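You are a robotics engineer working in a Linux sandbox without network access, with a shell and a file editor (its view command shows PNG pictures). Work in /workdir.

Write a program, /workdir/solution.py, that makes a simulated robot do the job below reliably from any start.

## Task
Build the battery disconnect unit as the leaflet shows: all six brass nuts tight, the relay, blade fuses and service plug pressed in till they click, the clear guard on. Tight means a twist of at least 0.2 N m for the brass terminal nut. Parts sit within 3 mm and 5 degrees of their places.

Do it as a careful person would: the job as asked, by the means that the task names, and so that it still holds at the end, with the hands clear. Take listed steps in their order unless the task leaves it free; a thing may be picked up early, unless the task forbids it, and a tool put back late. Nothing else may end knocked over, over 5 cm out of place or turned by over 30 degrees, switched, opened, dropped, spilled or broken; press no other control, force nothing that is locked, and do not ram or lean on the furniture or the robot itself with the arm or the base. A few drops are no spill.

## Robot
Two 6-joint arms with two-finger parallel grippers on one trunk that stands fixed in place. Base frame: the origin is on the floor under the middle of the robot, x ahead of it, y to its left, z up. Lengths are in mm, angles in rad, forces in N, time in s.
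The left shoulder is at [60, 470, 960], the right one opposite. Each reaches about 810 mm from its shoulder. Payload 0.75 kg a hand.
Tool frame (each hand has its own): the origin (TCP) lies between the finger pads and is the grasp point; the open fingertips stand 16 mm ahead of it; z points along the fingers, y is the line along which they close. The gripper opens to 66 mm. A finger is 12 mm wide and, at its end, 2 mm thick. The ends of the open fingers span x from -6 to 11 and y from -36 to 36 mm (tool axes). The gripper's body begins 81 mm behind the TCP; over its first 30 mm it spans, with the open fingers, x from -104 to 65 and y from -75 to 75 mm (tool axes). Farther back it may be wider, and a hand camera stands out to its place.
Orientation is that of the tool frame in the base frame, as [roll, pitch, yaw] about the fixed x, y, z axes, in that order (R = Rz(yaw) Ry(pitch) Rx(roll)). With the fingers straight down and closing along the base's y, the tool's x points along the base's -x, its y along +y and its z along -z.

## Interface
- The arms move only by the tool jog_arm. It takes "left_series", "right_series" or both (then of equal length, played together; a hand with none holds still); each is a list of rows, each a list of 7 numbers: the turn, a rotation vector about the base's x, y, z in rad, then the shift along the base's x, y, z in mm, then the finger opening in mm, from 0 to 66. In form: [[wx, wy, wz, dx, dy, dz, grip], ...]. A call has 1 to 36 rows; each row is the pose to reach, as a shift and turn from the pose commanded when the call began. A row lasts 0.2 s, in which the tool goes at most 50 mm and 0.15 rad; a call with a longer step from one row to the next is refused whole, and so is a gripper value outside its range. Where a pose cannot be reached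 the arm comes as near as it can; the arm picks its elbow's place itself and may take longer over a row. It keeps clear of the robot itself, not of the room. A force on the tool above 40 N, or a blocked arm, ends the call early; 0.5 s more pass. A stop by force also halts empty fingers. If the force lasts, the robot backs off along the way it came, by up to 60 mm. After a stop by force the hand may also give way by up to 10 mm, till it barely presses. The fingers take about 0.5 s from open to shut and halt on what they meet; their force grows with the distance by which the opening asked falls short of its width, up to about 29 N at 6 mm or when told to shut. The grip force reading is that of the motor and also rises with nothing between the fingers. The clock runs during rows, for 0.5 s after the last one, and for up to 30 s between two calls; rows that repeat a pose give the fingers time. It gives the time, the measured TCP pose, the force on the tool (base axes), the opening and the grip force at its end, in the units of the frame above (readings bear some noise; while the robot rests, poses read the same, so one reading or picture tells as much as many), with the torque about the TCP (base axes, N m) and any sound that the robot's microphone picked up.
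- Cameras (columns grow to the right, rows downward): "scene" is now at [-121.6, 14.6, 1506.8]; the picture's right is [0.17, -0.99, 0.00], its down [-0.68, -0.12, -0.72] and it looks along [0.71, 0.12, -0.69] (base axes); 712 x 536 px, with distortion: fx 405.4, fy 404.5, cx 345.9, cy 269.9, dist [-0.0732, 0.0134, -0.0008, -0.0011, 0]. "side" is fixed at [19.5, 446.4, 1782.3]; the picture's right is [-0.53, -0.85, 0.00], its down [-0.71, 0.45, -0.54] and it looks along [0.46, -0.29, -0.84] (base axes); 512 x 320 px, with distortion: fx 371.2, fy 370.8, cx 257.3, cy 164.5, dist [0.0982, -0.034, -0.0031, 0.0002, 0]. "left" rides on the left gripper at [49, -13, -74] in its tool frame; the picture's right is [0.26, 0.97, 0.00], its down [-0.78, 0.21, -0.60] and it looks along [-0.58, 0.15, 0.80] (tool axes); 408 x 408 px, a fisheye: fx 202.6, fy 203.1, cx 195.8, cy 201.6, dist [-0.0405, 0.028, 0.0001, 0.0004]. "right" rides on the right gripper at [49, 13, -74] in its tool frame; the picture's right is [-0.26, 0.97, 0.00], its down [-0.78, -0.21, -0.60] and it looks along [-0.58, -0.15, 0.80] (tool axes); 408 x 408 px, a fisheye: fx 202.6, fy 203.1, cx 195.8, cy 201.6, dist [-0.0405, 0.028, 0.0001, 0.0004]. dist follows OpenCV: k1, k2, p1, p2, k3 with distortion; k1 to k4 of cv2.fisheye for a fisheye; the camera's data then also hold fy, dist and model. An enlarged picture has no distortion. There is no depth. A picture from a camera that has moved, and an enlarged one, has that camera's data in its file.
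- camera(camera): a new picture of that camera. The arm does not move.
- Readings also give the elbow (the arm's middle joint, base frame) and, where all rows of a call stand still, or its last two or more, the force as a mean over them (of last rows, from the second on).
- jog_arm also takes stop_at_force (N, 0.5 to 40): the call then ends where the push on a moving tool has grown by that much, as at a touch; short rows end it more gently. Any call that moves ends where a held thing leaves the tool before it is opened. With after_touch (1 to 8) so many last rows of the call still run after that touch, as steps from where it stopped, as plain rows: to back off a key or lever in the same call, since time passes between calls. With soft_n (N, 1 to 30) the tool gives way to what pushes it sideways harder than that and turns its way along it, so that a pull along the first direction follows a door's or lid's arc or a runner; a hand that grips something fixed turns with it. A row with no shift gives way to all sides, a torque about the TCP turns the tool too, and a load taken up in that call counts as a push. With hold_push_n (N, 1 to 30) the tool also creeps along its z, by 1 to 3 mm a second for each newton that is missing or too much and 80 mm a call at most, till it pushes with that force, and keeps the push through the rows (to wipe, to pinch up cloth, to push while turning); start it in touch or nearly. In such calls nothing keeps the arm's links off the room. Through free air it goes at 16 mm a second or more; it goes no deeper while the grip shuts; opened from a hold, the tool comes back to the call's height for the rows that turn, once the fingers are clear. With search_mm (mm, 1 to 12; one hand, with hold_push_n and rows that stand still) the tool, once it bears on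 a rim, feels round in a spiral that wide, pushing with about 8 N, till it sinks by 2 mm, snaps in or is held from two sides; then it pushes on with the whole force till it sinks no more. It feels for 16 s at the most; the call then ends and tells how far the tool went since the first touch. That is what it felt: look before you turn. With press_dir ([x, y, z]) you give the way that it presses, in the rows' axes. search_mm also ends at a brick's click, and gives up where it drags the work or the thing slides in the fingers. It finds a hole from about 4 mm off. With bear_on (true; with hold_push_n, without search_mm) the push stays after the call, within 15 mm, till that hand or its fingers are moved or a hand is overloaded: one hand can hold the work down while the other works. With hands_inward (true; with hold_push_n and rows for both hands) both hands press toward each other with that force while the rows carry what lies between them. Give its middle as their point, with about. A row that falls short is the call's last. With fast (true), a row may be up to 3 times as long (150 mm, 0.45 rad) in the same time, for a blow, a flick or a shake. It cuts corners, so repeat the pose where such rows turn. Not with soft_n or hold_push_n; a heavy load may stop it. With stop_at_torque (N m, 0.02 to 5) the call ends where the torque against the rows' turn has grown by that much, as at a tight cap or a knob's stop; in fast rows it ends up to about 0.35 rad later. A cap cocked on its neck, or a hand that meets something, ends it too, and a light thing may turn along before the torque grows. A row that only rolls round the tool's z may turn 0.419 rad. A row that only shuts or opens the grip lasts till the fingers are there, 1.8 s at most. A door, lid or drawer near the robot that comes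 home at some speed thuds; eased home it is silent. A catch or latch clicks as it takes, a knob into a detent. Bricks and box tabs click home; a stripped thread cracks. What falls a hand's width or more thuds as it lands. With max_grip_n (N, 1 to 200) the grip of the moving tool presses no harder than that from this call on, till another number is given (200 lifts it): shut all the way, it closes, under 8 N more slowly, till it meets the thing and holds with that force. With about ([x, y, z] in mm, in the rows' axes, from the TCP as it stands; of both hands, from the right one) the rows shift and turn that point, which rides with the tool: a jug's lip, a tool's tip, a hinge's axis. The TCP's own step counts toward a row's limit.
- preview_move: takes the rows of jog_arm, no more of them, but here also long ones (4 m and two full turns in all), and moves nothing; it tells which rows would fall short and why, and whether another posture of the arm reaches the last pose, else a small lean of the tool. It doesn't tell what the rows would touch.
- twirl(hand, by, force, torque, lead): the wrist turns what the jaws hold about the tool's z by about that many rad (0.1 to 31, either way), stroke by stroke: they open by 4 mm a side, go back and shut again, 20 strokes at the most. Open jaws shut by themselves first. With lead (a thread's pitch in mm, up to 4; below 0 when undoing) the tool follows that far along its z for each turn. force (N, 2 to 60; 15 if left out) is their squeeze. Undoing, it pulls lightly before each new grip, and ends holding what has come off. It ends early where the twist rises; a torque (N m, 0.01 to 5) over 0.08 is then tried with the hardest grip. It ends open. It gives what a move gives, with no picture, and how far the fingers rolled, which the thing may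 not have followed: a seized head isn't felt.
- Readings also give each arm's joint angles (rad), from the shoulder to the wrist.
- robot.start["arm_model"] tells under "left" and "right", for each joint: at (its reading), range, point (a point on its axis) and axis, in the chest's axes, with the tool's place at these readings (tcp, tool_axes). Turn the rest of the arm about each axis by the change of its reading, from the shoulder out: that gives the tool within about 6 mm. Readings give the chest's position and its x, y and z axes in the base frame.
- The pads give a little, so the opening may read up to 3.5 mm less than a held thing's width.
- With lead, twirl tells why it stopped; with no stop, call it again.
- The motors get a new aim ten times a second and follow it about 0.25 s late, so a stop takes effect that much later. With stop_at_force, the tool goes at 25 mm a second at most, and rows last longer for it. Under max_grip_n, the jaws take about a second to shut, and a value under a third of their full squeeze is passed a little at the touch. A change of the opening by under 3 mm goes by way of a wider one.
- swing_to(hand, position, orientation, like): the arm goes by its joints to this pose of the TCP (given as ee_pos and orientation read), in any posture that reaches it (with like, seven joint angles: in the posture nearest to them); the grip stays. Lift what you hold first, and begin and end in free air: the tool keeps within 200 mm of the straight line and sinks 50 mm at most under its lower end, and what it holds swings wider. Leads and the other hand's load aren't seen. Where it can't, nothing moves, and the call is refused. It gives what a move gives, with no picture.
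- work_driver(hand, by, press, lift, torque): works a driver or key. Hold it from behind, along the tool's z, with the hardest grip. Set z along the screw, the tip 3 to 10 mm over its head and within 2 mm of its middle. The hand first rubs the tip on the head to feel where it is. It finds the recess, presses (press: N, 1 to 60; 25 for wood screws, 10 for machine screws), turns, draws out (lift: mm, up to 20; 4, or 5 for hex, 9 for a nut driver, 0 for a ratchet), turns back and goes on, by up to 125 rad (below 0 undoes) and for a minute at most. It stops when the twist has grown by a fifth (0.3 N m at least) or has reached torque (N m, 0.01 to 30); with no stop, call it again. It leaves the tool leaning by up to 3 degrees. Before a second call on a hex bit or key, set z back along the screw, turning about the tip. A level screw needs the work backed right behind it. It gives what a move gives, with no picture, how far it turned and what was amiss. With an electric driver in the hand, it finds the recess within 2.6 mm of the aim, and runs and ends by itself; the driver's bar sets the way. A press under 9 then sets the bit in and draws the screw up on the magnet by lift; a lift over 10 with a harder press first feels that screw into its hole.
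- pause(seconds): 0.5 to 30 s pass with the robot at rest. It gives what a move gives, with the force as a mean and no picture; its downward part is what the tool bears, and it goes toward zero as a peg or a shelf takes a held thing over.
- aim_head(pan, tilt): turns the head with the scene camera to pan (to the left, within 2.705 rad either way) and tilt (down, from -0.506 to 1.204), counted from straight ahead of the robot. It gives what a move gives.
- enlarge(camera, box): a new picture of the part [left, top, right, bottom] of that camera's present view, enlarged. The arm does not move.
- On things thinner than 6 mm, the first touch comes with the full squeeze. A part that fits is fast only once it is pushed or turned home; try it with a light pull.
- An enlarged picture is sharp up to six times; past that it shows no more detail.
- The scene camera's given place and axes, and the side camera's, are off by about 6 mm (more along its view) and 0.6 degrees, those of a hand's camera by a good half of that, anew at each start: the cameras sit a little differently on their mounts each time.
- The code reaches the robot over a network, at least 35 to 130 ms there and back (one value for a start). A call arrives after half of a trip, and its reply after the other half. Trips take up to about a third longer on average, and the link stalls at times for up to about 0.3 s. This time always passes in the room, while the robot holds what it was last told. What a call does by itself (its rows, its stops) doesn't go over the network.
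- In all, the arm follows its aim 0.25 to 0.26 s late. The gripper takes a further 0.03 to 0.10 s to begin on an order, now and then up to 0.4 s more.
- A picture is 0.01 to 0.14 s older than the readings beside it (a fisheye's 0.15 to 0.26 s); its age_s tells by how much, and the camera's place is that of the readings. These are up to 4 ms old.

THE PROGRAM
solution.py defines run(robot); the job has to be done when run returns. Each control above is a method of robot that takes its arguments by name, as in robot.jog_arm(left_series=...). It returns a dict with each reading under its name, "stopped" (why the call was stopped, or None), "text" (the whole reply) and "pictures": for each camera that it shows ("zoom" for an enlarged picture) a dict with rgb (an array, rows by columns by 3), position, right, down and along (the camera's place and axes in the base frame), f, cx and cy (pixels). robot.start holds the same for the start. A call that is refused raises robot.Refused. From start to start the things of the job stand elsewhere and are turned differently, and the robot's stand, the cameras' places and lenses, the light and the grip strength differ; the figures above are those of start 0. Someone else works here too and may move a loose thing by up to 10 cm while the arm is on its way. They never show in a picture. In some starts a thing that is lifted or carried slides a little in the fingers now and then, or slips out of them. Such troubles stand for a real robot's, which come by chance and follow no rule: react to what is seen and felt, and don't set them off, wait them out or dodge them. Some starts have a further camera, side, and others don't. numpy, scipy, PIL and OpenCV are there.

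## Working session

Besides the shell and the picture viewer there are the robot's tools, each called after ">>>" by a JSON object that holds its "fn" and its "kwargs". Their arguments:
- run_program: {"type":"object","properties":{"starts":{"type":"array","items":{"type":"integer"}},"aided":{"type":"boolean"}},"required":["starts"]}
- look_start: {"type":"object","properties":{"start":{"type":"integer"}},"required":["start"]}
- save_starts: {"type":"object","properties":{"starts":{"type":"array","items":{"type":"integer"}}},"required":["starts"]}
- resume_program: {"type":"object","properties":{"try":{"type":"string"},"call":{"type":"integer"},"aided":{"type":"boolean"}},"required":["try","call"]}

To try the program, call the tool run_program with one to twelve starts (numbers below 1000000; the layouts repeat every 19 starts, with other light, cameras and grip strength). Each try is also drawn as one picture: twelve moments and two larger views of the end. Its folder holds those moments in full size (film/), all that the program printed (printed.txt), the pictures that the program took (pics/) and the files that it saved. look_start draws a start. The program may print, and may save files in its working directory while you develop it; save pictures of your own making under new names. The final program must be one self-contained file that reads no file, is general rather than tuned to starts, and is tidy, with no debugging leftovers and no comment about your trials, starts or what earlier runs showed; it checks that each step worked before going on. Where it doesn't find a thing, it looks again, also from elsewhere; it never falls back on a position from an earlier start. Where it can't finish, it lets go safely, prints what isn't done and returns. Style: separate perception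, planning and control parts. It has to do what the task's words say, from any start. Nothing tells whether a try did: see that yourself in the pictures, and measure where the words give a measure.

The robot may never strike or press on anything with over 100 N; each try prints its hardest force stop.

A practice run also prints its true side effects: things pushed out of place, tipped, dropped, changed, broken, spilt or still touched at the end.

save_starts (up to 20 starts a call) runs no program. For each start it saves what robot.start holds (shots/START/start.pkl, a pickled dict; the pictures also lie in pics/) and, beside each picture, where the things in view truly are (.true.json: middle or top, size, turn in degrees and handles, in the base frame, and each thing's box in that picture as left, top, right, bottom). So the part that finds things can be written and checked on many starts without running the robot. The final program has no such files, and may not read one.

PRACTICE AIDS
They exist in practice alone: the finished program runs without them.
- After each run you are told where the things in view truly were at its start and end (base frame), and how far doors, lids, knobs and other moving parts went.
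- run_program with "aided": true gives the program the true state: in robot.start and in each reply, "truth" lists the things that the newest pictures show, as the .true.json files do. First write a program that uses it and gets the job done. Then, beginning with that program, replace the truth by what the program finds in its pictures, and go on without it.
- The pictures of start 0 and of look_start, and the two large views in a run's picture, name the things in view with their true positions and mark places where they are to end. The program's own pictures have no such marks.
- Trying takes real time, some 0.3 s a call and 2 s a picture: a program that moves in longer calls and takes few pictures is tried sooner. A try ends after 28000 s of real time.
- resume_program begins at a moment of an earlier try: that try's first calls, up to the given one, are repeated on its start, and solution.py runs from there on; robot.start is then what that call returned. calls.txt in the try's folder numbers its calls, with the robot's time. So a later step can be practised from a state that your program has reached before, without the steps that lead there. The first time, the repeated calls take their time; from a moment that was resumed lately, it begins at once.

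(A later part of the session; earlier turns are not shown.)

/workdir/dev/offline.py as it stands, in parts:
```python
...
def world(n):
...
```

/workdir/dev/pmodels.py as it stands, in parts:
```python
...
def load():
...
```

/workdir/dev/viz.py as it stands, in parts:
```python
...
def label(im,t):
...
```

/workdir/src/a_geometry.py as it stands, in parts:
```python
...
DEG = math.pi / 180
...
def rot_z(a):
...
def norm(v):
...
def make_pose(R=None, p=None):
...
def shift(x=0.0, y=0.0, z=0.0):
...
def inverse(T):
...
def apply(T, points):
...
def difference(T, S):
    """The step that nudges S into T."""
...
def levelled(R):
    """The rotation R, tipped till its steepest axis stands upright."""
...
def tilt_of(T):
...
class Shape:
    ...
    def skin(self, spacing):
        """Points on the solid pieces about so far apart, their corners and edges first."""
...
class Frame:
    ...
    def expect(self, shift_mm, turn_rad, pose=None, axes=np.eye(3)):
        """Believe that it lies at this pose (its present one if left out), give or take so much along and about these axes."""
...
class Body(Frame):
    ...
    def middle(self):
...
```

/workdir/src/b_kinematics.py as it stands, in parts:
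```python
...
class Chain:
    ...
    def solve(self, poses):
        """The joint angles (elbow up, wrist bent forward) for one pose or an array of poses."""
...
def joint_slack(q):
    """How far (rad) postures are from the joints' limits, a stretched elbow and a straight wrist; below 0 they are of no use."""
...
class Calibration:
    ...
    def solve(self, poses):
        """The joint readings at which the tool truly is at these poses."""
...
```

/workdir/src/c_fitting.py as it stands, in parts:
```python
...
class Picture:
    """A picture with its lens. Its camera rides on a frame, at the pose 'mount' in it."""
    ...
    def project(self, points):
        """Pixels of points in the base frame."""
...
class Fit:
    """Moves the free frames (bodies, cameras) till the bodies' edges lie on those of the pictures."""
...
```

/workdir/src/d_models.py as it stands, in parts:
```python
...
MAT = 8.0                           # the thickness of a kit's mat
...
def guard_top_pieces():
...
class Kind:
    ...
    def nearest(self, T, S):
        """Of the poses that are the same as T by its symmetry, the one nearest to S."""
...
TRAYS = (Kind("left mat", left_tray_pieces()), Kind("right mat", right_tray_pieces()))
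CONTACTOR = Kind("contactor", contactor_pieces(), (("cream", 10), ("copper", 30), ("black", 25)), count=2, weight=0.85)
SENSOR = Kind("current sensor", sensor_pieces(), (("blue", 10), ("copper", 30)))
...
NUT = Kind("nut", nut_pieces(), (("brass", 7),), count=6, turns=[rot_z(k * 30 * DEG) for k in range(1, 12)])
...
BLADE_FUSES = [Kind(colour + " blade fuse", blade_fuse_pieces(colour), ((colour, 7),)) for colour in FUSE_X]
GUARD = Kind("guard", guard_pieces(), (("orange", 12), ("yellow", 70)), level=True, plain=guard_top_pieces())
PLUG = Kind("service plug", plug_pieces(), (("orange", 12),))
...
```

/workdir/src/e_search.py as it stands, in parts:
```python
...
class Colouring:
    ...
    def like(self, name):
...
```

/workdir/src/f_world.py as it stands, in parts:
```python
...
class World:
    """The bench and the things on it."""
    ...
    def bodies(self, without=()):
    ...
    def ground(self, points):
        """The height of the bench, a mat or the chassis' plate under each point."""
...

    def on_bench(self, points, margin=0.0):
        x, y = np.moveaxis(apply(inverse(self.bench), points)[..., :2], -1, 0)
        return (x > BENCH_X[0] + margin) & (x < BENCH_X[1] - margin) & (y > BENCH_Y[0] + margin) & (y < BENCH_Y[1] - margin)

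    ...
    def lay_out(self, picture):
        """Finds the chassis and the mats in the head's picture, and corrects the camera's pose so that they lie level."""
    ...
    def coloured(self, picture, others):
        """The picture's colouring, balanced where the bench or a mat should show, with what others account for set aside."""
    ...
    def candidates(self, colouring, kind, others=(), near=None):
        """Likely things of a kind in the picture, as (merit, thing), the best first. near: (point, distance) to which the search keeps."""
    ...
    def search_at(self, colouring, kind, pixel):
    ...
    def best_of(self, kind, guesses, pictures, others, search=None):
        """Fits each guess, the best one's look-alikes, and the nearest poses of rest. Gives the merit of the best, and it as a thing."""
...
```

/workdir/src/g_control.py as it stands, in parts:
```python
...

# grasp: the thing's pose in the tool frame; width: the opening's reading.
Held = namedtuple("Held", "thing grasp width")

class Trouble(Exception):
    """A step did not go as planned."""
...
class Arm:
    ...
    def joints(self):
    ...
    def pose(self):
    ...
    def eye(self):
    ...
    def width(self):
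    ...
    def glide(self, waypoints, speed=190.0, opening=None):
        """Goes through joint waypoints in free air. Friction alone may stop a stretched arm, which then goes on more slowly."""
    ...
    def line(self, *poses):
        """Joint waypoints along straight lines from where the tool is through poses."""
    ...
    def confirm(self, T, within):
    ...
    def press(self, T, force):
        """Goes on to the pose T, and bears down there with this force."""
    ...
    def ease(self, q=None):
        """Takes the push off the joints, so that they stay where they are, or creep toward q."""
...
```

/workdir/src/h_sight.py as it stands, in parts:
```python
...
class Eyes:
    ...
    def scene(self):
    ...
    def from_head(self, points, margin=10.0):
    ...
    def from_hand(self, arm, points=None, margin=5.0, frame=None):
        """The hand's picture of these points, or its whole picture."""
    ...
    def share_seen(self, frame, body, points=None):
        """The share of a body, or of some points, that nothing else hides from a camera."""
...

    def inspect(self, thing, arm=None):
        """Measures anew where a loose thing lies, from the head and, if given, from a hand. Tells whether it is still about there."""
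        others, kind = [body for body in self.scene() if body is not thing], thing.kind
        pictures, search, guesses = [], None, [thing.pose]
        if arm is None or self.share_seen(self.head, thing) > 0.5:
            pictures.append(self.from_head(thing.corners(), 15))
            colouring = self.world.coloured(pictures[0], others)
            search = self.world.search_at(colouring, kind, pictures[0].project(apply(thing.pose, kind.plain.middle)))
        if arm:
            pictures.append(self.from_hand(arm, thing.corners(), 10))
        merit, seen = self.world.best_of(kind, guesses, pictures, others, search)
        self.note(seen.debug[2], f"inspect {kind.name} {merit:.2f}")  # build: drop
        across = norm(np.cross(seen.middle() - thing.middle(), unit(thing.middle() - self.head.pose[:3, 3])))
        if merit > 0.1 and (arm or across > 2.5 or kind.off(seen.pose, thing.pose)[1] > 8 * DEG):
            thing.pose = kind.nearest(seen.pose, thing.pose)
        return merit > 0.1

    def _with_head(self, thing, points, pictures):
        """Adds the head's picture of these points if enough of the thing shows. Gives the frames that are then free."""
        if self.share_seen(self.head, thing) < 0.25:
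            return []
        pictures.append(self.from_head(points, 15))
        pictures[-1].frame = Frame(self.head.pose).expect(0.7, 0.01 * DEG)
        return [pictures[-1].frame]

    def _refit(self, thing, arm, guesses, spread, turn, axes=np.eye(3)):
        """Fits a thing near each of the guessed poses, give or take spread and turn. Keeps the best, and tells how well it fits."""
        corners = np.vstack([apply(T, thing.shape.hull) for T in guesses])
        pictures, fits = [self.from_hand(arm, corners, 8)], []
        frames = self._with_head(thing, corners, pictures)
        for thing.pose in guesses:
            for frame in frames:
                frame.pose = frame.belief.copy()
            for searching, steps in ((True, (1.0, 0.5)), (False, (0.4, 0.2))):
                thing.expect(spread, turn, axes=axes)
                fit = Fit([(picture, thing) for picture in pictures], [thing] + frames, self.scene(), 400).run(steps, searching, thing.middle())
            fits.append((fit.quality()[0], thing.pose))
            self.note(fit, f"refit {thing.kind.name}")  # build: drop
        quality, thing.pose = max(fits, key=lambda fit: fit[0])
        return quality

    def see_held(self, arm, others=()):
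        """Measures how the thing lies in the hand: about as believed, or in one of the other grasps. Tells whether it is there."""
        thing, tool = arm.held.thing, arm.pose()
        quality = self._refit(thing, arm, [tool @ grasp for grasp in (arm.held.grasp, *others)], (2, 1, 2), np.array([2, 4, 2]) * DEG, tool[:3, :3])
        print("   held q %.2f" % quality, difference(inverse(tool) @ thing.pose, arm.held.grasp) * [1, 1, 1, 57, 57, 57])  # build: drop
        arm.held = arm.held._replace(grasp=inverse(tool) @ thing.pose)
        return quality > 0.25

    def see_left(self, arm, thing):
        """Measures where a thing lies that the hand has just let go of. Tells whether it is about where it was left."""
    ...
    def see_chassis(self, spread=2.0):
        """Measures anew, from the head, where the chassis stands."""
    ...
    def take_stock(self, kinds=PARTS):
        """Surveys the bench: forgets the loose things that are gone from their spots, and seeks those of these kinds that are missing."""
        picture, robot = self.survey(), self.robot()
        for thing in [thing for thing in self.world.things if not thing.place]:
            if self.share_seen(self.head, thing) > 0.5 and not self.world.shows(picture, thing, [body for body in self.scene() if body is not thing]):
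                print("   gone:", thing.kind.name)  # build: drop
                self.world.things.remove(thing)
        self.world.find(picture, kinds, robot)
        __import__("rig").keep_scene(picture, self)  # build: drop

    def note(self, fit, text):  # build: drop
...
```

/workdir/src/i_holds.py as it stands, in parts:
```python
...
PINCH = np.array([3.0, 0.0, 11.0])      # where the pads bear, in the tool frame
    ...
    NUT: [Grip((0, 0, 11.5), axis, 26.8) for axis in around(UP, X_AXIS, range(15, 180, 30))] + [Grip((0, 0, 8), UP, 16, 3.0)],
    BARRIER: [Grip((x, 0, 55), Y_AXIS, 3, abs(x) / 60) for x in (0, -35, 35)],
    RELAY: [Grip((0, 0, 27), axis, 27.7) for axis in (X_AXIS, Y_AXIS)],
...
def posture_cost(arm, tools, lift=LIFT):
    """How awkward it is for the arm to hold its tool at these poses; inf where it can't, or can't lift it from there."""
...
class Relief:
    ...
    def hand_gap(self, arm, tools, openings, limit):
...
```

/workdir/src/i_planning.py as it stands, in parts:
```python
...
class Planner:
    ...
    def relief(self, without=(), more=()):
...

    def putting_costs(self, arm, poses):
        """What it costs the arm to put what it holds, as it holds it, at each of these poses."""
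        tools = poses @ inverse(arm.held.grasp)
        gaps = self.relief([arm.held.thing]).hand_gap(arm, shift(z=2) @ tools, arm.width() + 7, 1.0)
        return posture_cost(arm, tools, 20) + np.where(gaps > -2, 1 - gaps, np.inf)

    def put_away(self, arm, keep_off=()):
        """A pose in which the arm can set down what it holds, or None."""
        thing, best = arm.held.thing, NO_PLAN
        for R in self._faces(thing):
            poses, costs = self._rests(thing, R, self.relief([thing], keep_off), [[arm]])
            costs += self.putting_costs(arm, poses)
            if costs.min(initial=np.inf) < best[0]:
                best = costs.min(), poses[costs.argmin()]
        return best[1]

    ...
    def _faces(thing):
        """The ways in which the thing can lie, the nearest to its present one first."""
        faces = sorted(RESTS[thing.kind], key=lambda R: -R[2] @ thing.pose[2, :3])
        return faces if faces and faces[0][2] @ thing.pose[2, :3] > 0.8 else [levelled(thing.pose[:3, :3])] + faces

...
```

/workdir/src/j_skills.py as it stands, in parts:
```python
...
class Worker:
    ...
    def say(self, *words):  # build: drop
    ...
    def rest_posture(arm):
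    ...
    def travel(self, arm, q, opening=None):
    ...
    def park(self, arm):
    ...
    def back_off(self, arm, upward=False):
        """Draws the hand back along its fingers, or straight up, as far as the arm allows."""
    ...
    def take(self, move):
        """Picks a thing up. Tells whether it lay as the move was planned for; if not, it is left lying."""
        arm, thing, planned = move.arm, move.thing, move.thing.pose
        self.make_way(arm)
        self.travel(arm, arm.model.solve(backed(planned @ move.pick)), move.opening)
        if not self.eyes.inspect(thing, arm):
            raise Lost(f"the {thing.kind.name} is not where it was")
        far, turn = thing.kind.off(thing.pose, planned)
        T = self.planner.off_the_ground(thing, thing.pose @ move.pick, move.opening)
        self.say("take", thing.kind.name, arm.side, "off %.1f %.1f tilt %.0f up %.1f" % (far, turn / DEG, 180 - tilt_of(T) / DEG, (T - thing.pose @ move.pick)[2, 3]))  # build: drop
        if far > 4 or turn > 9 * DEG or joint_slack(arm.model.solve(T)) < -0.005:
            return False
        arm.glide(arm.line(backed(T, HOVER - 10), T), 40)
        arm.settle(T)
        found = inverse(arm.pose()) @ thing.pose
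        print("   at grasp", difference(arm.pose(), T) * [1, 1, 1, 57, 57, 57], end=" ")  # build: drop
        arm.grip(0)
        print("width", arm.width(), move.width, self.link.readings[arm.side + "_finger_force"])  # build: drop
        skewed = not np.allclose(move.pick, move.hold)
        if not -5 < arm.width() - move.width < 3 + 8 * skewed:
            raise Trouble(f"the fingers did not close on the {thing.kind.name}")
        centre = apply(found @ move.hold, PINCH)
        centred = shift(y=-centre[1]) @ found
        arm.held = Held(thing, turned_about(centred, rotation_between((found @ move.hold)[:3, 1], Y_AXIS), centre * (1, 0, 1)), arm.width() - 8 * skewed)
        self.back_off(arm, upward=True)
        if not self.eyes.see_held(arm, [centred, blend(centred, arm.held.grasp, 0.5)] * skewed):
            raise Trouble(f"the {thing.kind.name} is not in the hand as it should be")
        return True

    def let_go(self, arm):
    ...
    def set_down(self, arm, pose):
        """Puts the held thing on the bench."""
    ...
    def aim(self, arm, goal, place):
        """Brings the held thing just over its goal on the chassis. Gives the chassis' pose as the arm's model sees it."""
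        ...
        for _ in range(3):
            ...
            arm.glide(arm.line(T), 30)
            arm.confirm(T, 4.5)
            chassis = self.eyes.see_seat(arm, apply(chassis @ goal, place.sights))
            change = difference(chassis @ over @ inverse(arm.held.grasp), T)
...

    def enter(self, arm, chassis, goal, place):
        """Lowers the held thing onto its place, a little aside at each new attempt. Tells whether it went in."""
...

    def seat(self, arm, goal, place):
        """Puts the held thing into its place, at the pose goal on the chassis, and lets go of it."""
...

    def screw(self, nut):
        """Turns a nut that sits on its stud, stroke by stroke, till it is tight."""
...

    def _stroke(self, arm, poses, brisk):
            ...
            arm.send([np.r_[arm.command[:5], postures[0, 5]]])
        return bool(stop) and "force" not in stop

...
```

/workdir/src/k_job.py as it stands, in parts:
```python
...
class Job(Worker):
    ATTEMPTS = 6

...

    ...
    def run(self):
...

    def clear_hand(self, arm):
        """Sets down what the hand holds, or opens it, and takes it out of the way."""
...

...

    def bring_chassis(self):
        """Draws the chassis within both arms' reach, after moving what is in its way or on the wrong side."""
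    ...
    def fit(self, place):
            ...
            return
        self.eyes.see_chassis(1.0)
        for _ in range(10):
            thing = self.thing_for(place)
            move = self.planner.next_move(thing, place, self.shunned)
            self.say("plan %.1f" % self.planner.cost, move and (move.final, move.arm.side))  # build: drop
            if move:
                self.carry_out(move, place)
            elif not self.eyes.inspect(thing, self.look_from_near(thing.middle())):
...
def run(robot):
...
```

```bash
cd /workdir; for s in 1 2 4 5 7 12; do awk '/\] ==/{step=$6" "$7} /^   press/{ if (step ~ /relay|yellow|green|blue/) {gsub(/[\[\]]/," "); line=line sprintf(" %s:%s%s",$2,$5,($0 ~ /snap/?"*":""))} } /seated/{ if(line){print step, line; line=""} }' runs/031_start$s/printed.txt; done; grep -h seated runs/031*/printed.txt | cut -d']' -f2- | sort | awk '{print}' | cut -c1-90 | grep -v nut | head -90
```

```text
relay   0:5.41 6:3.72 12:0.12*
yellow blade  0:5.25 6:1.07*
green blade  0:4.18 6:-0.33*
blue blade  0:4.49 6:0.18*
relay   0:5.97 6:0.43*
yellow blade  0:5.46 6:1.05*
green blade  0:5.43 6:0.45*
blue blade  0:5.22 6:0.96*
relay   0:5.06 6:0.33*
yellow blade  0:4.62 6:0.97*
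green blade  0:4.61 6:-0.03*
blue blade  0:2.73 6:-0.01*
relay   0:5.38 6:0.18*
yellow blade  0:4.24 6:0.42*
green blade  0:4.86 6:0.2*
blue blade  0:4.55 6:0.66*
relay   0:5.24 6:0.65*
yellow blade  0:5.22 6:0.8*
green blade  0:5.51 6:0.11*
blue blade  0:4.78 6:0.39*
relay   0:5.85 6:0.27*
yellow blade  0:6.39 6:1.59*
green blade  0:5.97 6:0.69*
blue blade  0:5.3 6:0.08*
 seated back contactor True [ 0.58 -0.77  0.19 -0.3   0.11  0.5 ] []
 seated back contactor True [ 0.72  0.67 -0.25  0.66  0.04  0.23] []
 seated back contactor True [ 0.75 -0.77  0.26  0.73  0.24  0.57] []
 seated back contactor True [ 0.93 -0.8  -0.36 -0.16 -0.33 -0.06] []
 seated back contactor True [ 1.36 -0.65 -1.27  0.63 -0.01  0.27] []
 seated back contactor True [ 2.04 -0.34  0.27  0.   -0.45  0.16] []
 seated back contactor True [-0.01  0.74 -0.25  0.36 -0.17  0.19] []
 seated back contactor True [-0.28 -0.32 -0.37  1.01  0.2   0.04] []
 seated barrier plate True [ 0.4  -0.13  0.46 -0.22  0.18 -0.01] []
 seated barrier plate True [ 0.45  0.47  1.13  0.28  0.06 -0.03] []
 seated barrier plate True [-0.11  0.1   0.63  0.05  0.09 -0.07] []
 seated barrier plate True [-0.28 -0.43  0.03 -0.23  0.13  0.  ] []
 seated barrier plate True [-0.38 -4.21 -0.22 -3.51  0.07  0.16] []
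 seated barrier plate True [-0.61 -0.3   0.15  0.11 -0.1  -0.27] []
 seated barrier plate True [0.77 0.47 0.3  0.33 0.06 0.  ] []
 seated blue blade fuse True [ 0.02 -0.13  0.69 -1.3   0.13  0.1 ] ['snap']
 seated blue blade fuse True [ 0.18 -0.29  1.08 -0.82  0.89  0.67] ['snap']
 seated blue blade fuse True [ 0.2   0.42  0.57  0.84 -0.62 -0.31] ['snap']
 seated blue blade fuse True [ 0.75 -0.23  0.18 -0.19 -1.91  0.12] ['snap']
 seated blue blade fuse True [-0.17 -0.18  1.04 -0.9   0.39  0.28] ['snap']
 seated blue blade fuse True [-0.51  0.19  0.54 -0.54  0.44  0.93] ['snap']
 seated current sensor True [ 0.4  -0.65 -0.11 -0.02 -0.16 -0.14] []
 seated current sensor True [ 0.43 -0.06 -0.4   0.26 -0.31 -0.03] []
 seated current sensor True [ 0.67 -0.87 -0.58 -0.5  -0.01  0.07] []
 seated current sensor True [ 0.93 -0.52 -0.6   0.07 -0.02  0.05] []
 seated current sensor True [ 1.14 -0.33  0.54 -0.17 -0.73 -0.37] []
 seated current sensor True [ 1.31 -0.28 -0.17 -0.58  0.22  0.05] []
 seated current sensor True [-0.13 -0.17 -0.91  0.04  0.07  0.24] []
 seated current sensor True [-0.2   0.08  0.56  0.2  -0.35  0.39] []
 seated front contactor True [ 0.25 -0.49  0.78  0.13 -0.01 -0.09] []
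 seated front contactor True [ 0.35  0.23 -0.11  0.49 -0.12  0.08] []
 seated front contactor True [ 0.59 -0.09 -0.33  0.26 -0.2   0.14] []
 seated front contactor True [ 0.73 -0.3  -0.14  0.4  -0.05 -0.05] []
 seated front contactor True [ 0.8   0.39 -0.01  1.05 -0.13 -0.1 ] []
 seated front contactor True [ 1.18 -0.1   0.01  0.56 -0.2   0.07] []
 seated front contactor True [ 1.23  0.97  0.22  0.44 -0.17 -0.07] []
 seated front contactor True [ 1.31  0.34 -0.42  0.29 -0.23  0.05] []
 seated green blade fuse True [ 0.2  -0.12 -0.1  -1.53 -1.26  0.25] ['snap']
 seated green blade fuse True [ 0.37  0.55 -0.05 -0.15 -1.41  0.22] ['snap']
 seated green blade fuse True [ 0.39  0.32  0.21 -0.28 -1.35  0.23] ['snap']
 seated green blade fuse True [ 0.99 -0.14  0.33 -0.07 -2.61  0.12] ['snap']
 seated green blade fuse True [-0.16  0.11  1.33  0.97  0.77 -0.44] ['snap']
 seated green blade fuse True [-0.23  0.43  0.77 -0.03 -0.13  0.34] ['snap']
 seated guard True [ 0.02  0.11  0.98 -0.01  0.27 -0.01] []
 seated guard True [-0.31 -0.11  1.71  0.3   0.17 -0.06] []
 seated guard True [-2.84  0.71  5.73  0.07  2.44 -0.23] []
 seated guard True [0.71 0.67 0.4  0.23 0.14 0.08] []
 seated main fuse True [ 0.06 -0.71  0.18  1.34 -0.28 -0.26] []
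 seated main fuse True [ 0.09  0.37  0.14  0.65 -0.14 -0.16] []
 seated main fuse True [ 0.16 -0.11  0.53  0.72 -0.06  0.07] []
 seated main fuse True [ 0.2  -0.12 -0.05  1.06 -0.07  0.07] []
 seated main fuse True [-0.28  0.43  0.58 -0.18 -0.55 -0.24] []
 seated main fuse True [-0.3  -0.07 -0.11 -2.64 -0.01  0.3 ] []
 seated main fuse True [-0.51  0.66 -0.14  0.83 -0.05  0.23] []
 seated main fuse True [-0.72 -0.1   0.25  0.43 -0.16  0.04] []
 seated relay True [ 0.28  0.52  1.52  0.18 -0.81  0.06] ['snap']
 seated relay True [ 0.43  0.36  1.33  0.41 -0.14 -0.25] ['snap']
 seated relay True [ 0.48  0.55  0.31 -0.02 -0.4  -0.21] ['snap']
 seated relay True [0.19 0.42 0.74 0.51 0.95 0.33] ['snap']
 seated relay True [0.22 0.35 0.99 0.48 0.7  0.03] ['snap']
 seated relay True [0.63 0.81 0.91 0.34 0.17 0.19] ['snap']
 seated resistor True [ 0.34 -1.44 -0.49 -3.2  -0.61 -0.63] []
 seated resistor True [ 0.53  0.35  0.31 -2.81 -0.01 -0.08] []
 seated resistor True [ 1.21 -0.44 -0.24  1.32 -0.08 -0.66] []
 seated resistor True [-0.59  0.08 -1.14 -0.35  1.12  0.24] []
 seated resistor True [-0.62 -0.12 -1.19  0.24  0.81  0.26] []
 seated resistor True [0.86 0.93 0.15 0.84 0.21 0.52] []
 seated service plug True [ 0.29 -0.12  1.18 -0.17  1.55 -0.56] ['snap']
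 seated service plug True [ 3.7   5.1   8.94  0.47 -3.19 -0.3 ] ['snap']
 seated service plug True [-2.61 -3.33  6.41  0.21  1.99 -0.59] ['snap']
 seated yellow blade fuse True [ 0.24  0.28  1.09 -0.02 -1.66 -0.26] ['snap']
 seated yellow blade fuse True [-0.13  0.47  1.96 -0.34  0.01  0.4 ] ['snap']
 seated yellow blade fuse True [-0.13 -0.2   0.77 -0.57  0.08  0.14] ['snap']
 seated yellow blade fuse True [-0.27  0.21  0.9  -0.92  0.35  0.7 ] ['snap']
 seated yellow blade fuse True [-0.28  0.07  1.05  0.28  0.38 -0.04] ['snap']
 seated yellow blade fuse True [-0.36 -0.33  0.67 -0.34 -0.62  0.43] ['snap']
```

```bash
cd /workdir; cp -r src old/src_032; cat > tmp/e1.py <<'EOF'
import re
def sub(f,a,b,n=1):
    p='/workdir/src/'+f; s=open(p).read(); assert s.count(a)>=1,(f,a[:60]); assert n!=1 or s.count(a)==1,(f,a[:60],s.count(a)); open(p,'w').write(s.replace(a,b))
def between(f,a,b,new):
    p='/workdir/src/'+f; s=open(p).read(); i=s.index(a); j=s.index(b,i+1) if b else len(s); open(p,'w').write(s[:i]+new+s[j:])
EOF
cat > tmp/e2.py <<'EOF'
from e1 import *
between('h_sight.py','    def inspect(self','    def _with_head','''    def inspect(self, thing, arm):
        """Measures anew where a loose thing lies, from a hand and from the head. Tells whether it is still about there."""
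        others, kind = [body for body in self.scene() if body is not thing], thing.kind
        pictures, search = [], None
        if self.share_seen(self.head, thing) > 0.5:
            pictures.append(self.from_head(thing.corners(), 15))
            plain = apply(thing.pose, kind.plain.skin(kind.plain.radius / 6))
            if self.share_seen(self.head, thing, plain) > 0.6 and not self.world.over_chassis(thing):
                search = self.world.search_at(self.world.coloured(pictures[0], others), kind, pictures[0].project(plain.mean(0)))
        pictures.append(self.from_hand(arm, thing.corners(), 10))
        merit, seen = self.world.best_of(kind, [thing.pose], pictures, others, search)
        self.note(seen.debug[2], f"inspect {kind.name} {merit:.2f}")  # build: drop
        found = merit > (0.1 if search else 0.18)
        if found:
            thing.pose = kind.nearest(seen.pose, thing.pose)
        return found

''')
between('h_sight.py','    def _refit(self','    def see_held','''    def _refit(self, thing, arm, guesses, spread, turn, axes=np.eye(3)):
        """Fits a thing near each of the guessed poses, give or take spread and turn, or more if need be. Keeps the best, and tells how well it fits."""
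        corners = np.vstack([apply(T, thing.shape.hull) for T in guesses])
        pictures, fits = [self.from_hand(arm, corners, 8)], []
        frames = self._with_head(thing, corners, pictures)
        for leeway in (0, 1, 3):
            for guess in guesses if leeway < 3 or max(fits)[1] < 0.36 else ():
                for frame in frames:
                    frame.pose = frame.belief.copy()
                thing.pose = guess
                for searching, steps in ((leeway > 0, (0.5 + 0.5 * leeway, 0.5)), (False, (0.4, 0.2))):
                    thing.expect(np.multiply(spread, leeway if searching else 1), turn * (leeway if searching else 1), axes=axes)
                    fit = Fit([(picture, thing) for picture in pictures], [thing] + frames, self.scene(), 400).run(steps, searching, thing.middle())
                strain, quality = difference(thing.pose, guess), fit.quality()[0]
                fits.append((quality - min(0.15, 0.01 * strain @ thing.weight @ strain), quality, len(fits), thing.pose))
                thing.debug = fit if max(fits) is fits[-1] else thing.debug  # build: drop
        _, quality, _, thing.pose = max(fits)
        self.note(thing.debug, f"refit {thing.kind.name} {max(fits)[2]}")  # build: drop
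        return quality

''')
sub('f_world.py','''    def on_bench(self''','''    def over_chassis(self, thing):
        return self.ground(thing.middle()[None])[0] > self.bench_z + MAT

    def on_bench(self''')
sub('g_control.py','''# grasp: the thing's pose in the tool frame; width: the opening's reading.
Held = namedtuple("Held", "thing grasp width")''','''# grasp: the thing's pose in the tool frame; width: the opening's reading; origin: the thing's pose before it was taken.
Held = namedtuple("Held", "thing grasp width origin")''')
sub('j_skills.py','''centre * (1, 0, 1)), arm.width() - 8 * skewed)''','''centre * (1, 0, 1)), arm.width() - 8 * skewed, thing.pose)''')
sub('j_skills.py','''            arm.confirm(T, 4.5)\n''','''            arm.confirm(T, 9.0)\n''')
between('j_skills.py','    def seat(self','    def screw(self','''    def push_home(self, arm, chassis, goal, place):
        """Takes the held thing down to its goal, and presses it there till it clicks, if it is one that does. Tells whether it got there."""
        for force in (0, 6, 12, 17, 22, 27) if place.clicks else () if place.kind is NUT else (2,):
            stop = arm.press(chassis @ goal @ inverse(arm.held.grasp), force)
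            print("   press", force, difference(inverse(chassis) @ arm.held.thing.pose, goal) * [1, 1, 1, 57, 57, 57], arm.force(), self.link.sounds)  # build: drop
            if stop or "snap" in self.link.sounds:
                break
        height = (inverse(chassis) @ arm.held.thing.pose - goal)[2, 3]
        return place.kind is NUT or height < 3.2 or "snap" in self.link.sounds

    def seat(self, arm, goal, place):
        """Puts the held thing into its place, at the pose goal on the chassis, and lets go of it."""
        thing, over = arm.held.thing, self.world.chassis.pose @ shift(z=place.depth + 16) @ goal
        for _ in range(3):
            self.travel(arm, arm.model.solve(over @ inverse(arm.held.grasp)))
            chassis = self.aim(arm, goal, place)
            self.link.sounds.clear()
            if self.enter(arm, chassis, goal, place) and self.push_home(arm, chassis, goal, place):
                break
            arm.glide(arm.line(shift(z=(over - thing.pose)[2, 3]) @ arm.pose()), 30)
        else:
            raise Trouble(f"the {place.name} did not go in")
        pinch = apply(inverse(arm.held.grasp), PINCH)
        arm.ease()
        self.let_go(arm)
        if place.clicks and "snap" in self.link.sounds:
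            thing.pose = self.world.chassis.pose @ goal
        else:
            seen = self.eyes.see_left(arm, thing)
            off, lean = apply(inverse(chassis) @ thing.pose, pinch) - apply(goal, pinch), tilt_of(inverse(chassis @ goal) @ thing.pose)
            self.say("seated", place.name, seen, off, "lean %.1f" % (lean / DEG), self.link.sounds)  # build: drop
            if not seen or norm(off[:2]) > 3.0 or off[2] > (place.depth - 0.3 if place.kind is NUT else 2.6) or lean > 5 * DEG:
                raise Trouble(f"the {place.name} does not sit in its place")
        thing.place = place

''')
sub('j_skills.py','''        return bool(stop) and "force" not in stop''','''        return bool(stop) and "torque grew" in stop''')
between('k_job.py','    def clear_hand(self','    def bring_chassis','''    def clear_hand(self, arm, for_good=False):
        """Sets down what the hand holds, or opens it, and takes it out of the way. What has nowhere to lie stays in it, or for good goes back."""
        if arm.held:
            self.back_off(arm, upward=True)
            self.eyes.see_held(arm)
            rest = self.planner.put_away(arm, self.keep_off)
            if rest is not None or for_good:
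                self.set_down(arm, arm.held.origin if rest is None else rest)
        elif np.abs(arm.joints() - self.rest_posture(arm)).max() > 0.1:
            self.let_go(arm)
        self.park(arm)

    def recover(self):
        for arm in self.arms:
            self.clear_hand(arm)
        self.eyes.see_chassis()
        self.eyes.take_stock()

    def finish(self):
        for arm, _ in itertools.product(self.arms if self.world.chassis else (), range(3)):
            with contextlib.suppress(Trouble):
                self.clear_hand(arm, True)

    def carry_out(self, move, place=None):
        """Does a planned move, or what of it the thing's true pose allows. A move that fails is shunned till the thing lies otherwise."""
        self.shunned.append(move)
        if not self.take(move):
            self.shunned.pop()
            return
        arm, thing = move.arm, move.thing
        fits = self.planner.putting_costs(arm, move.goal[None])[0] < np.inf
        rest = None if fits else self.planner.put_away(arm, self.keep_off)
        self.say("did not fit", rest is None) if not fits else None  # build: drop
        if rest is None and move.final:
            self.seat(arm, inverse(self.world.chassis.pose) @ move.goal, place)
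        else:
            self.set_down(arm, move.goal if rest is None else rest)
        if fits:
            self.shunned = [other for other in self.shunned if other.thing is not thing]

''')
sub('k_job.py','''        self.eyes.see_chassis(1.0)
        for _ in range(10):
''','''        self.eyes.see_chassis(1.0)
        for arm in self.arms:
            if arm.held and arm.held.thing.kind is place.kind:
                goals = np.array([place.pose @ make_pose(turn) for turn in place.kind.turns])
                return self.seat(arm, goals[self.planner.putting_costs(arm, self.world.chassis.pose @ goals, True).argmin()], place)
        for _ in range(10):
''')
sub('k_job.py','ATTEMPTS = 6','ATTEMPTS = 8')
between('i_planning.py','    def putting_costs','    def put_away','''    def putting_costs(self, arm, poses, anyhow=False):
        """What it costs the arm to put what it holds, as it holds it, at each of these poses; anyhow: only how far it is from being able to."""
        tools = poses @ inverse(arm.held.grasp)
        gaps = self.relief([arm.held.thing]).hand_gap(arm, shift(z=2) @ tools, arm.width() + 7, 1.0)
        if anyhow:
            return -np.minimum(joint_slack(arm.model.solve(tools)), 0.3) - gaps / 20
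        return posture_cost(arm, tools, 20) + np.where(gaps > -2, 1 - gaps, np.inf)

''')
sub('i_planning.py','''        return faces if faces and faces[0][2] @ thing.pose[2, :3] > 0.8 else [levelled(thing.pose[:3, :3])] + faces''','''        return faces if not faces or faces[0][2] @ thing.pose[2, :3] > 0.8 else [levelled(thing.pose[:3, :3])] + faces''')
sub('h_sight.py','''        for thing in [thing for thing in self.world.things if not thing.place]:''','''        held = [arm.held.thing for arm in self.arms if arm.held]
        for thing in [thing for thing in self.world.things if not thing.place and thing not in held]:''')
sub('d_models.py','count=2, weight=0.85)','count=2, weight=2.8)')
sub('d_models.py','plain=guard_top_pieces())','plain=guard_top_pieces(), weight=2.5)')
sub('i_holds.py','abs(x) / 60) for x in (0, -35, 35)]','abs(x) / 12) for x in (0, -20, 20, -35, 35)]')
EOF
cd tmp && python3 e2.py; cd ..; grep -n "def tilt_of" -A4 src/a_geometry.py; grep -n "def expect" -A12 src/a_geometry.py; cat tmp/t18.py
```

```text
110:def tilt_of(T):
111-    return math.acos(max(-1.0, min(1.0, T[2, 2])))
112-
113-
114-# ----------------------------------------------------------------------------
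293:    def expect(self, shift_mm, turn_rad, pose=None, axes=np.eye(3)):
294-        """Believe that it lies at this pose (its present one if left out), give or take so much along and about these axes."""
295-        self.belief, both = (self.pose if pose is None else pose).copy(), np.kron(np.eye(2), axes)
296-        self.weight = both @ np.diag(1 / np.r_[np.broadcast_to(shift_mm, 3), np.broadcast_to(turn_rad, 3)] ** 2) @ both.T
297-        return self
298-
299-
300-class Body(Frame):
301-    """A shape at a pose."""
302-
303-    def __init__(self, shape, pose):
304-        super().__init__(pose)
305-        self.shape = shape
from rig import *
import glob
NAME={'contactor':CONTACTOR,'main fuse':MAIN_FUSE,'current sensor':SENSOR,'barrier plate':BARRIER,'precharge resistor':RESISTOR,'clear touch guard':GUARD,'brass terminal nut':NUT,'precharge relay':RELAY,'yellow blade fuse':BLADE_FUSES[0]}
out={}
for s in map(int,sys.argv[1:]):
    z,th=pickle.load(open(sorted(glob.glob(f'runs/*_start{s}/scene.pkl'))[-1],'rb')); pic=Picture(z); w=World(); t=time.time()
    w.lay_out(pic); w.find(pic,PARTS)
    c=[t for t in th if 'chassis' in t['name']][0]; A=make_pose(rot_z(c['yaw']*DEG),[*c['centre'][:2],740])@inverse(w.chassis.pose)
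    bad=[]
    for x in th:
        if x['name'] in NAME:
            d=[(norm(apply(A,b.middle())-x['centre']),tilt_of(b.pose)/DEG) for b in w.of_kind(NAME[x['name']])]
            d=min(d) if d else (999,0)
            if d[0]>7 or (abs(d[1]-x['tilt'])>8 and x['name']!='main fuse'): bad.append(f"{x['name']}@{x['centre'][:2]} t{x['tilt']} d{d[0]:.0f} t{d[1]:.0f}")
    print(s,round(time.time()-t),'missing',[k.name for k in PARTS if len(w.of_kind(k))<k.count],bad)
    ims=[label(overlay(pic,[b],w.bodies(),200),f'{s} {b.kind.name[:9]} {b.round}\nq {b.debug[0]:.2f} m {b.debug[1]:.2f} t {tilt_of(b.pose)/DEG:.0f}') for b in sorted(w.things,key=lambda b:PARTS.index(b.kind))]
    pickle.dump(dict(ims=ims,things=[(b.kind.name,b.pose) for b in sorted(w.things,key=lambda b:PARTS.index(b.kind))],head=pic.frame.pose,chassis=w.chassis.pose,trays=[t.pose for t in w.trays],bench=w.bench,bench_z=w.bench_z),open(f'tmp/det{s}.pkl','wb'))
```

```bash
cd /workdir; (./py tmp/t18.py 0 1 2 3 4 5 6 7 8 9 > tmp/d1.txt 2>&1 &  ./py tmp/t18.py 10 11 12 13 14 15 16 17 18 > tmp/d2.txt 2>&1; wait); cat tmp/d1.txt tmp/d2.txt
```

```text
0 15 missing ['relay'] ['current sensor@[628.0, -298.0] t0 d14 t1', 'precharge relay@[764.0, -340.0] t0 d999 t0']
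1 10 missing [] []
2 10 missing [] ['current sensor@[528.0, -348.0] t0 d12 t1']
3 12 missing [] []
4 12 missing [] []
5 10 missing [] []
6 9 missing [] ['current sensor@[528.0, -348.0] t0 d14 t1']
7 12 missing [] []
8 11 missing [] ['current sensor@[628.0, -348.0] t0 d13 t1', 'precharge relay@[510.0, -337.0] t32 d7 t79']
9 13 missing [] ['precharge relay@[717.0, -229.0] t0 d416 t42']
10 12 missing [] ['current sensor@[578.0, -298.0] t0 d16 t0']
11 13 missing [] ['precharge relay@[308.0, 26.0] t0 d440 t44']
12 12 missing [] []
13 11 missing [] []
14 9 missing [] []
15 12 missing ['main fuse', 'relay', 'guard'] ['main fuse@[335.0, -36.0] t0 d999 t0', 'current sensor@[528.0, -348.0] t0 d13 t1', 'clear touch guard@[644.0, 343.0] t0 d999 t0', 'precharge relay@[411.0, -310.0] t0 d999 t0']
16 10 missing [] ['current sensor@[528.0, -298.0] t0 d12 t1']
17 12 missing ['yellow blade fuse'] ['yellow blade fuse@[585.0, -428.0] t17 d999 t0']
18 12 missing [] ['precharge relay@[361.0, 70.0] t0 d13 t33']
```

```bash
cd /workdir; cat > tmp/t30.py <<'EOF'
from rig import *
cases=[(0,'relay'),(8,'relay'),(9,'relay'),(11,'relay'),(15,'relay'),(15,'main fuse'),(15,'guard'),(17,'yellow'),(18,'relay'),(0,'sensor'),(1,'resistor'),(9,'resistor'),(15,'resistor'),(10,'sensor')]
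ims=[]
for s,name in cases:
    z,th=pickle.load(open(sorted(glob.glob(f'runs/*_start{s}/scene.pkl'))[-1],'rb')); pic=Picture(z); d=pickle.load(open(f'tmp/det{s}.pkl','rb')); pic.frame.pose=d['head']
    c=[t for t in th if 'chassis' in t['name']][0]; A=make_pose(rot_z(c['yaw']*DEG),[*c['centre'][:2],740])@inverse(d['chassis'])
    x=[t for t in th if name in t['name']][0]; p=pic.project(apply(inverse(A),np.array(x['centre'],float)))
    r=350 if name=='guard' else 150
    im=cv2.getRectSubPix(pic.rgb,(2*r,2*r),tuple(p)); ims.append(label(cv2.resize(im,(280,280),interpolation=cv2.INTER_AREA),f"{s} {name} {x['centre']}"))
print(pic.size)
while len(ims)%5: ims.append(ims[0]*0)
cv2.imwrite('tmp/a.png',np.vstack([np.hstack(ims[k:k+5]) for k in range(0,len(ims),5)])[...,::-1])
EOF
./py tmp/t30.py
```

```text
[2993  923]
```

View /workdir/tmp/a.png

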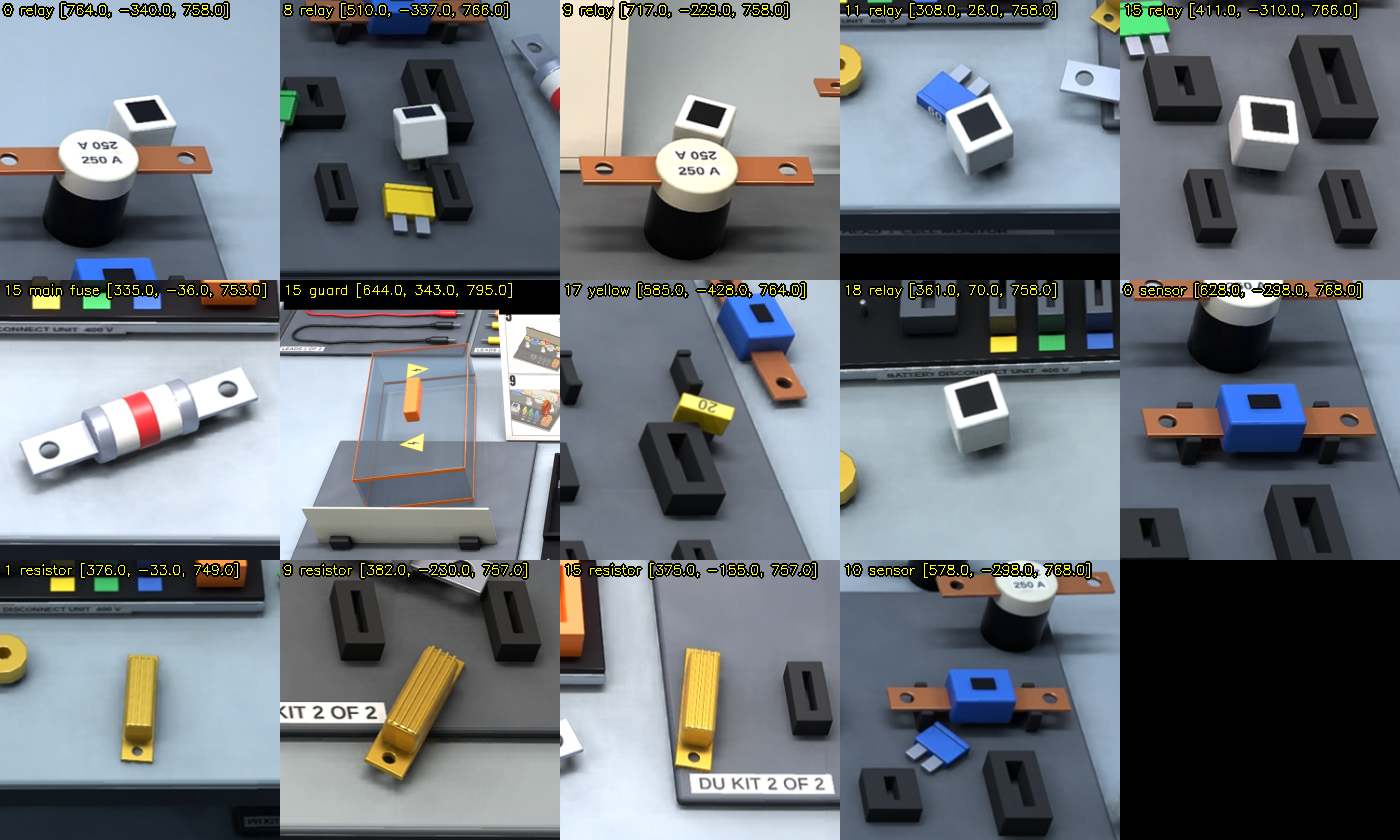

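```bash
cd /workdir; cat > tmp/t31.py <<'EOF'
from rig import *
NAME={'main fuse':MAIN_FUSE,'guard':GUARD,'relay':RELAY,'yellow':BLADE_FUSES[0],'resistor':RESISTOR}
cases=[(0,'relay'),(8,'relay'),(9,'relay'),(11,'relay'),(15,'relay'),(15,'main fuse'),(15,'guard'),(17,'yellow'),(18,'relay'),(1,'resistor')]
ims=[]
for s,name in cases:
    z,th=pickle.load(open(sorted(glob.glob(f'runs/*_start{s}/scene.pkl'))[-1],'rb')); pic=Picture(z); d=pickle.load(open(f'tmp/det{s}.pkl','rb'))
    w=World(); w.lay_out(pic); kind=NAME[name]
    c=[t for t in th if 'chassis' in t['name']][0]; A=make_pose(rot_z(c['yaw']*DEG),[*c['centre'][:2],740])@inverse(w.chassis.pose)
    x=[t for t in th if name in t['name']][0]; P=apply(inverse(A),np.array(x['centre'],float)); p=pic.project(P)
    col=w.coloured(pic,w.bodies())
    found=w.candidates(col,kind,w.bodies())
    print(s,name,[('%.0f'%norm(t.middle()-P),'m%.2f q%.2f e%.2f t%.0f'%(m,*t.debug[:2],tilt_of(t.pose)/DEG)) for m,t in found[:4]])
    r=int((130 if name=='guard' else 60)*2.2/col.stride)
    cut=lambda a: cv2.resize(cv2.getRectSubPix(a.astype(np.float32),(2*r,2*r),tuple(p/col.stride)),(140,140))
    row=[cut(np.exp(col.logs)-12)]+[np.repeat(255*cut(a)[...,None],3,2) for a in (col.like(kind.marks[0][0]),col.like('bench'),col.claimed*1.0,col.saturation*3)]
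    ims.append(label(np.clip(np.hstack(row),0,255).astype(np.uint8),f'{s} {name}'))
cv2.imwrite('tmp/a.png',np.vstack([np.hstack(ims[k:k+2]) for k in range(0,len(ims),2)])[...,::-1])
EOF
./py tmp/t31.py
```

```text
0 relay [('830', 'm0.16 q0.25 e0.64 t44'), ('783', 'm0.15 q0.22 e0.66 t44'), ('789', 'm0.14 q0.21 e0.63 t45'), ('181', 'm0.13 q0.27 e0.49 t29')]
8 relay [('7', 'm0.18 q0.50 e0.35 t79'), ('245', 'm0.11 q0.27 e0.41 t90'), ('719', 'm0.08 q0.16 e0.47 t4'), ('616', 'm0.06 q0.15 e0.38 t8')]
9 relay [('657', 'm0.16 q0.25 e0.63 t47'), ('546', 'm0.13 q0.18 e0.70 t130'), ('646', 'm0.11 q0.18 e0.62 t2'), ('189', 'm0.09 q0.23 e0.77 t37')]
11 relay [('347', 'm0.15 q0.23 e0.67 t99'), ('410', 'm0.12 q0.16 e0.78 t78'), ('459', 'm0.12 q0.15 e0.78 t81'), ('348', 'm0.11 q0.28 e0.59 t44')]
15 relay [('259', 'm0.15 q0.22 e0.69 t91'), ('243', 'm0.14 q0.20 e0.68 t48'), ('685', 'm0.11 q0.14 e0.81 t142'), ('621', 'm0.11 q0.16 e0.71 t83')]
15 main fuse [('1', 'm0.11 q0.63 e0.18 t1')]
15 guard []
17 yellow [('338', 'm0.18 q0.38 e0.48 t2'), ('945', 'm0.14 q0.22 e0.62 t121'), ('776', 'm0.11 q0.24 e0.44 t82'), ('633', 'm0.08 q0.18 e0.43 t90')]
18 relay [('355', 'm0.14 q0.22 e0.65 t99'), ('510', 'm0.14 q0.28 e0.50 t84'), ('339', 'm0.12 q0.26 e0.78 t44'), ('280', 'm0.12 q0.17 e0.67 t39')]
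1 resistor [('0', 'm0.44 q0.48 e0.92 t0'), ('343', 'm0.22 q0.25 e0.86 t98'), ('156', 'm0.20 q0.26 e0.78 t98'), ('211', 'm0.19 q0.21 e0.89 t80')]
```

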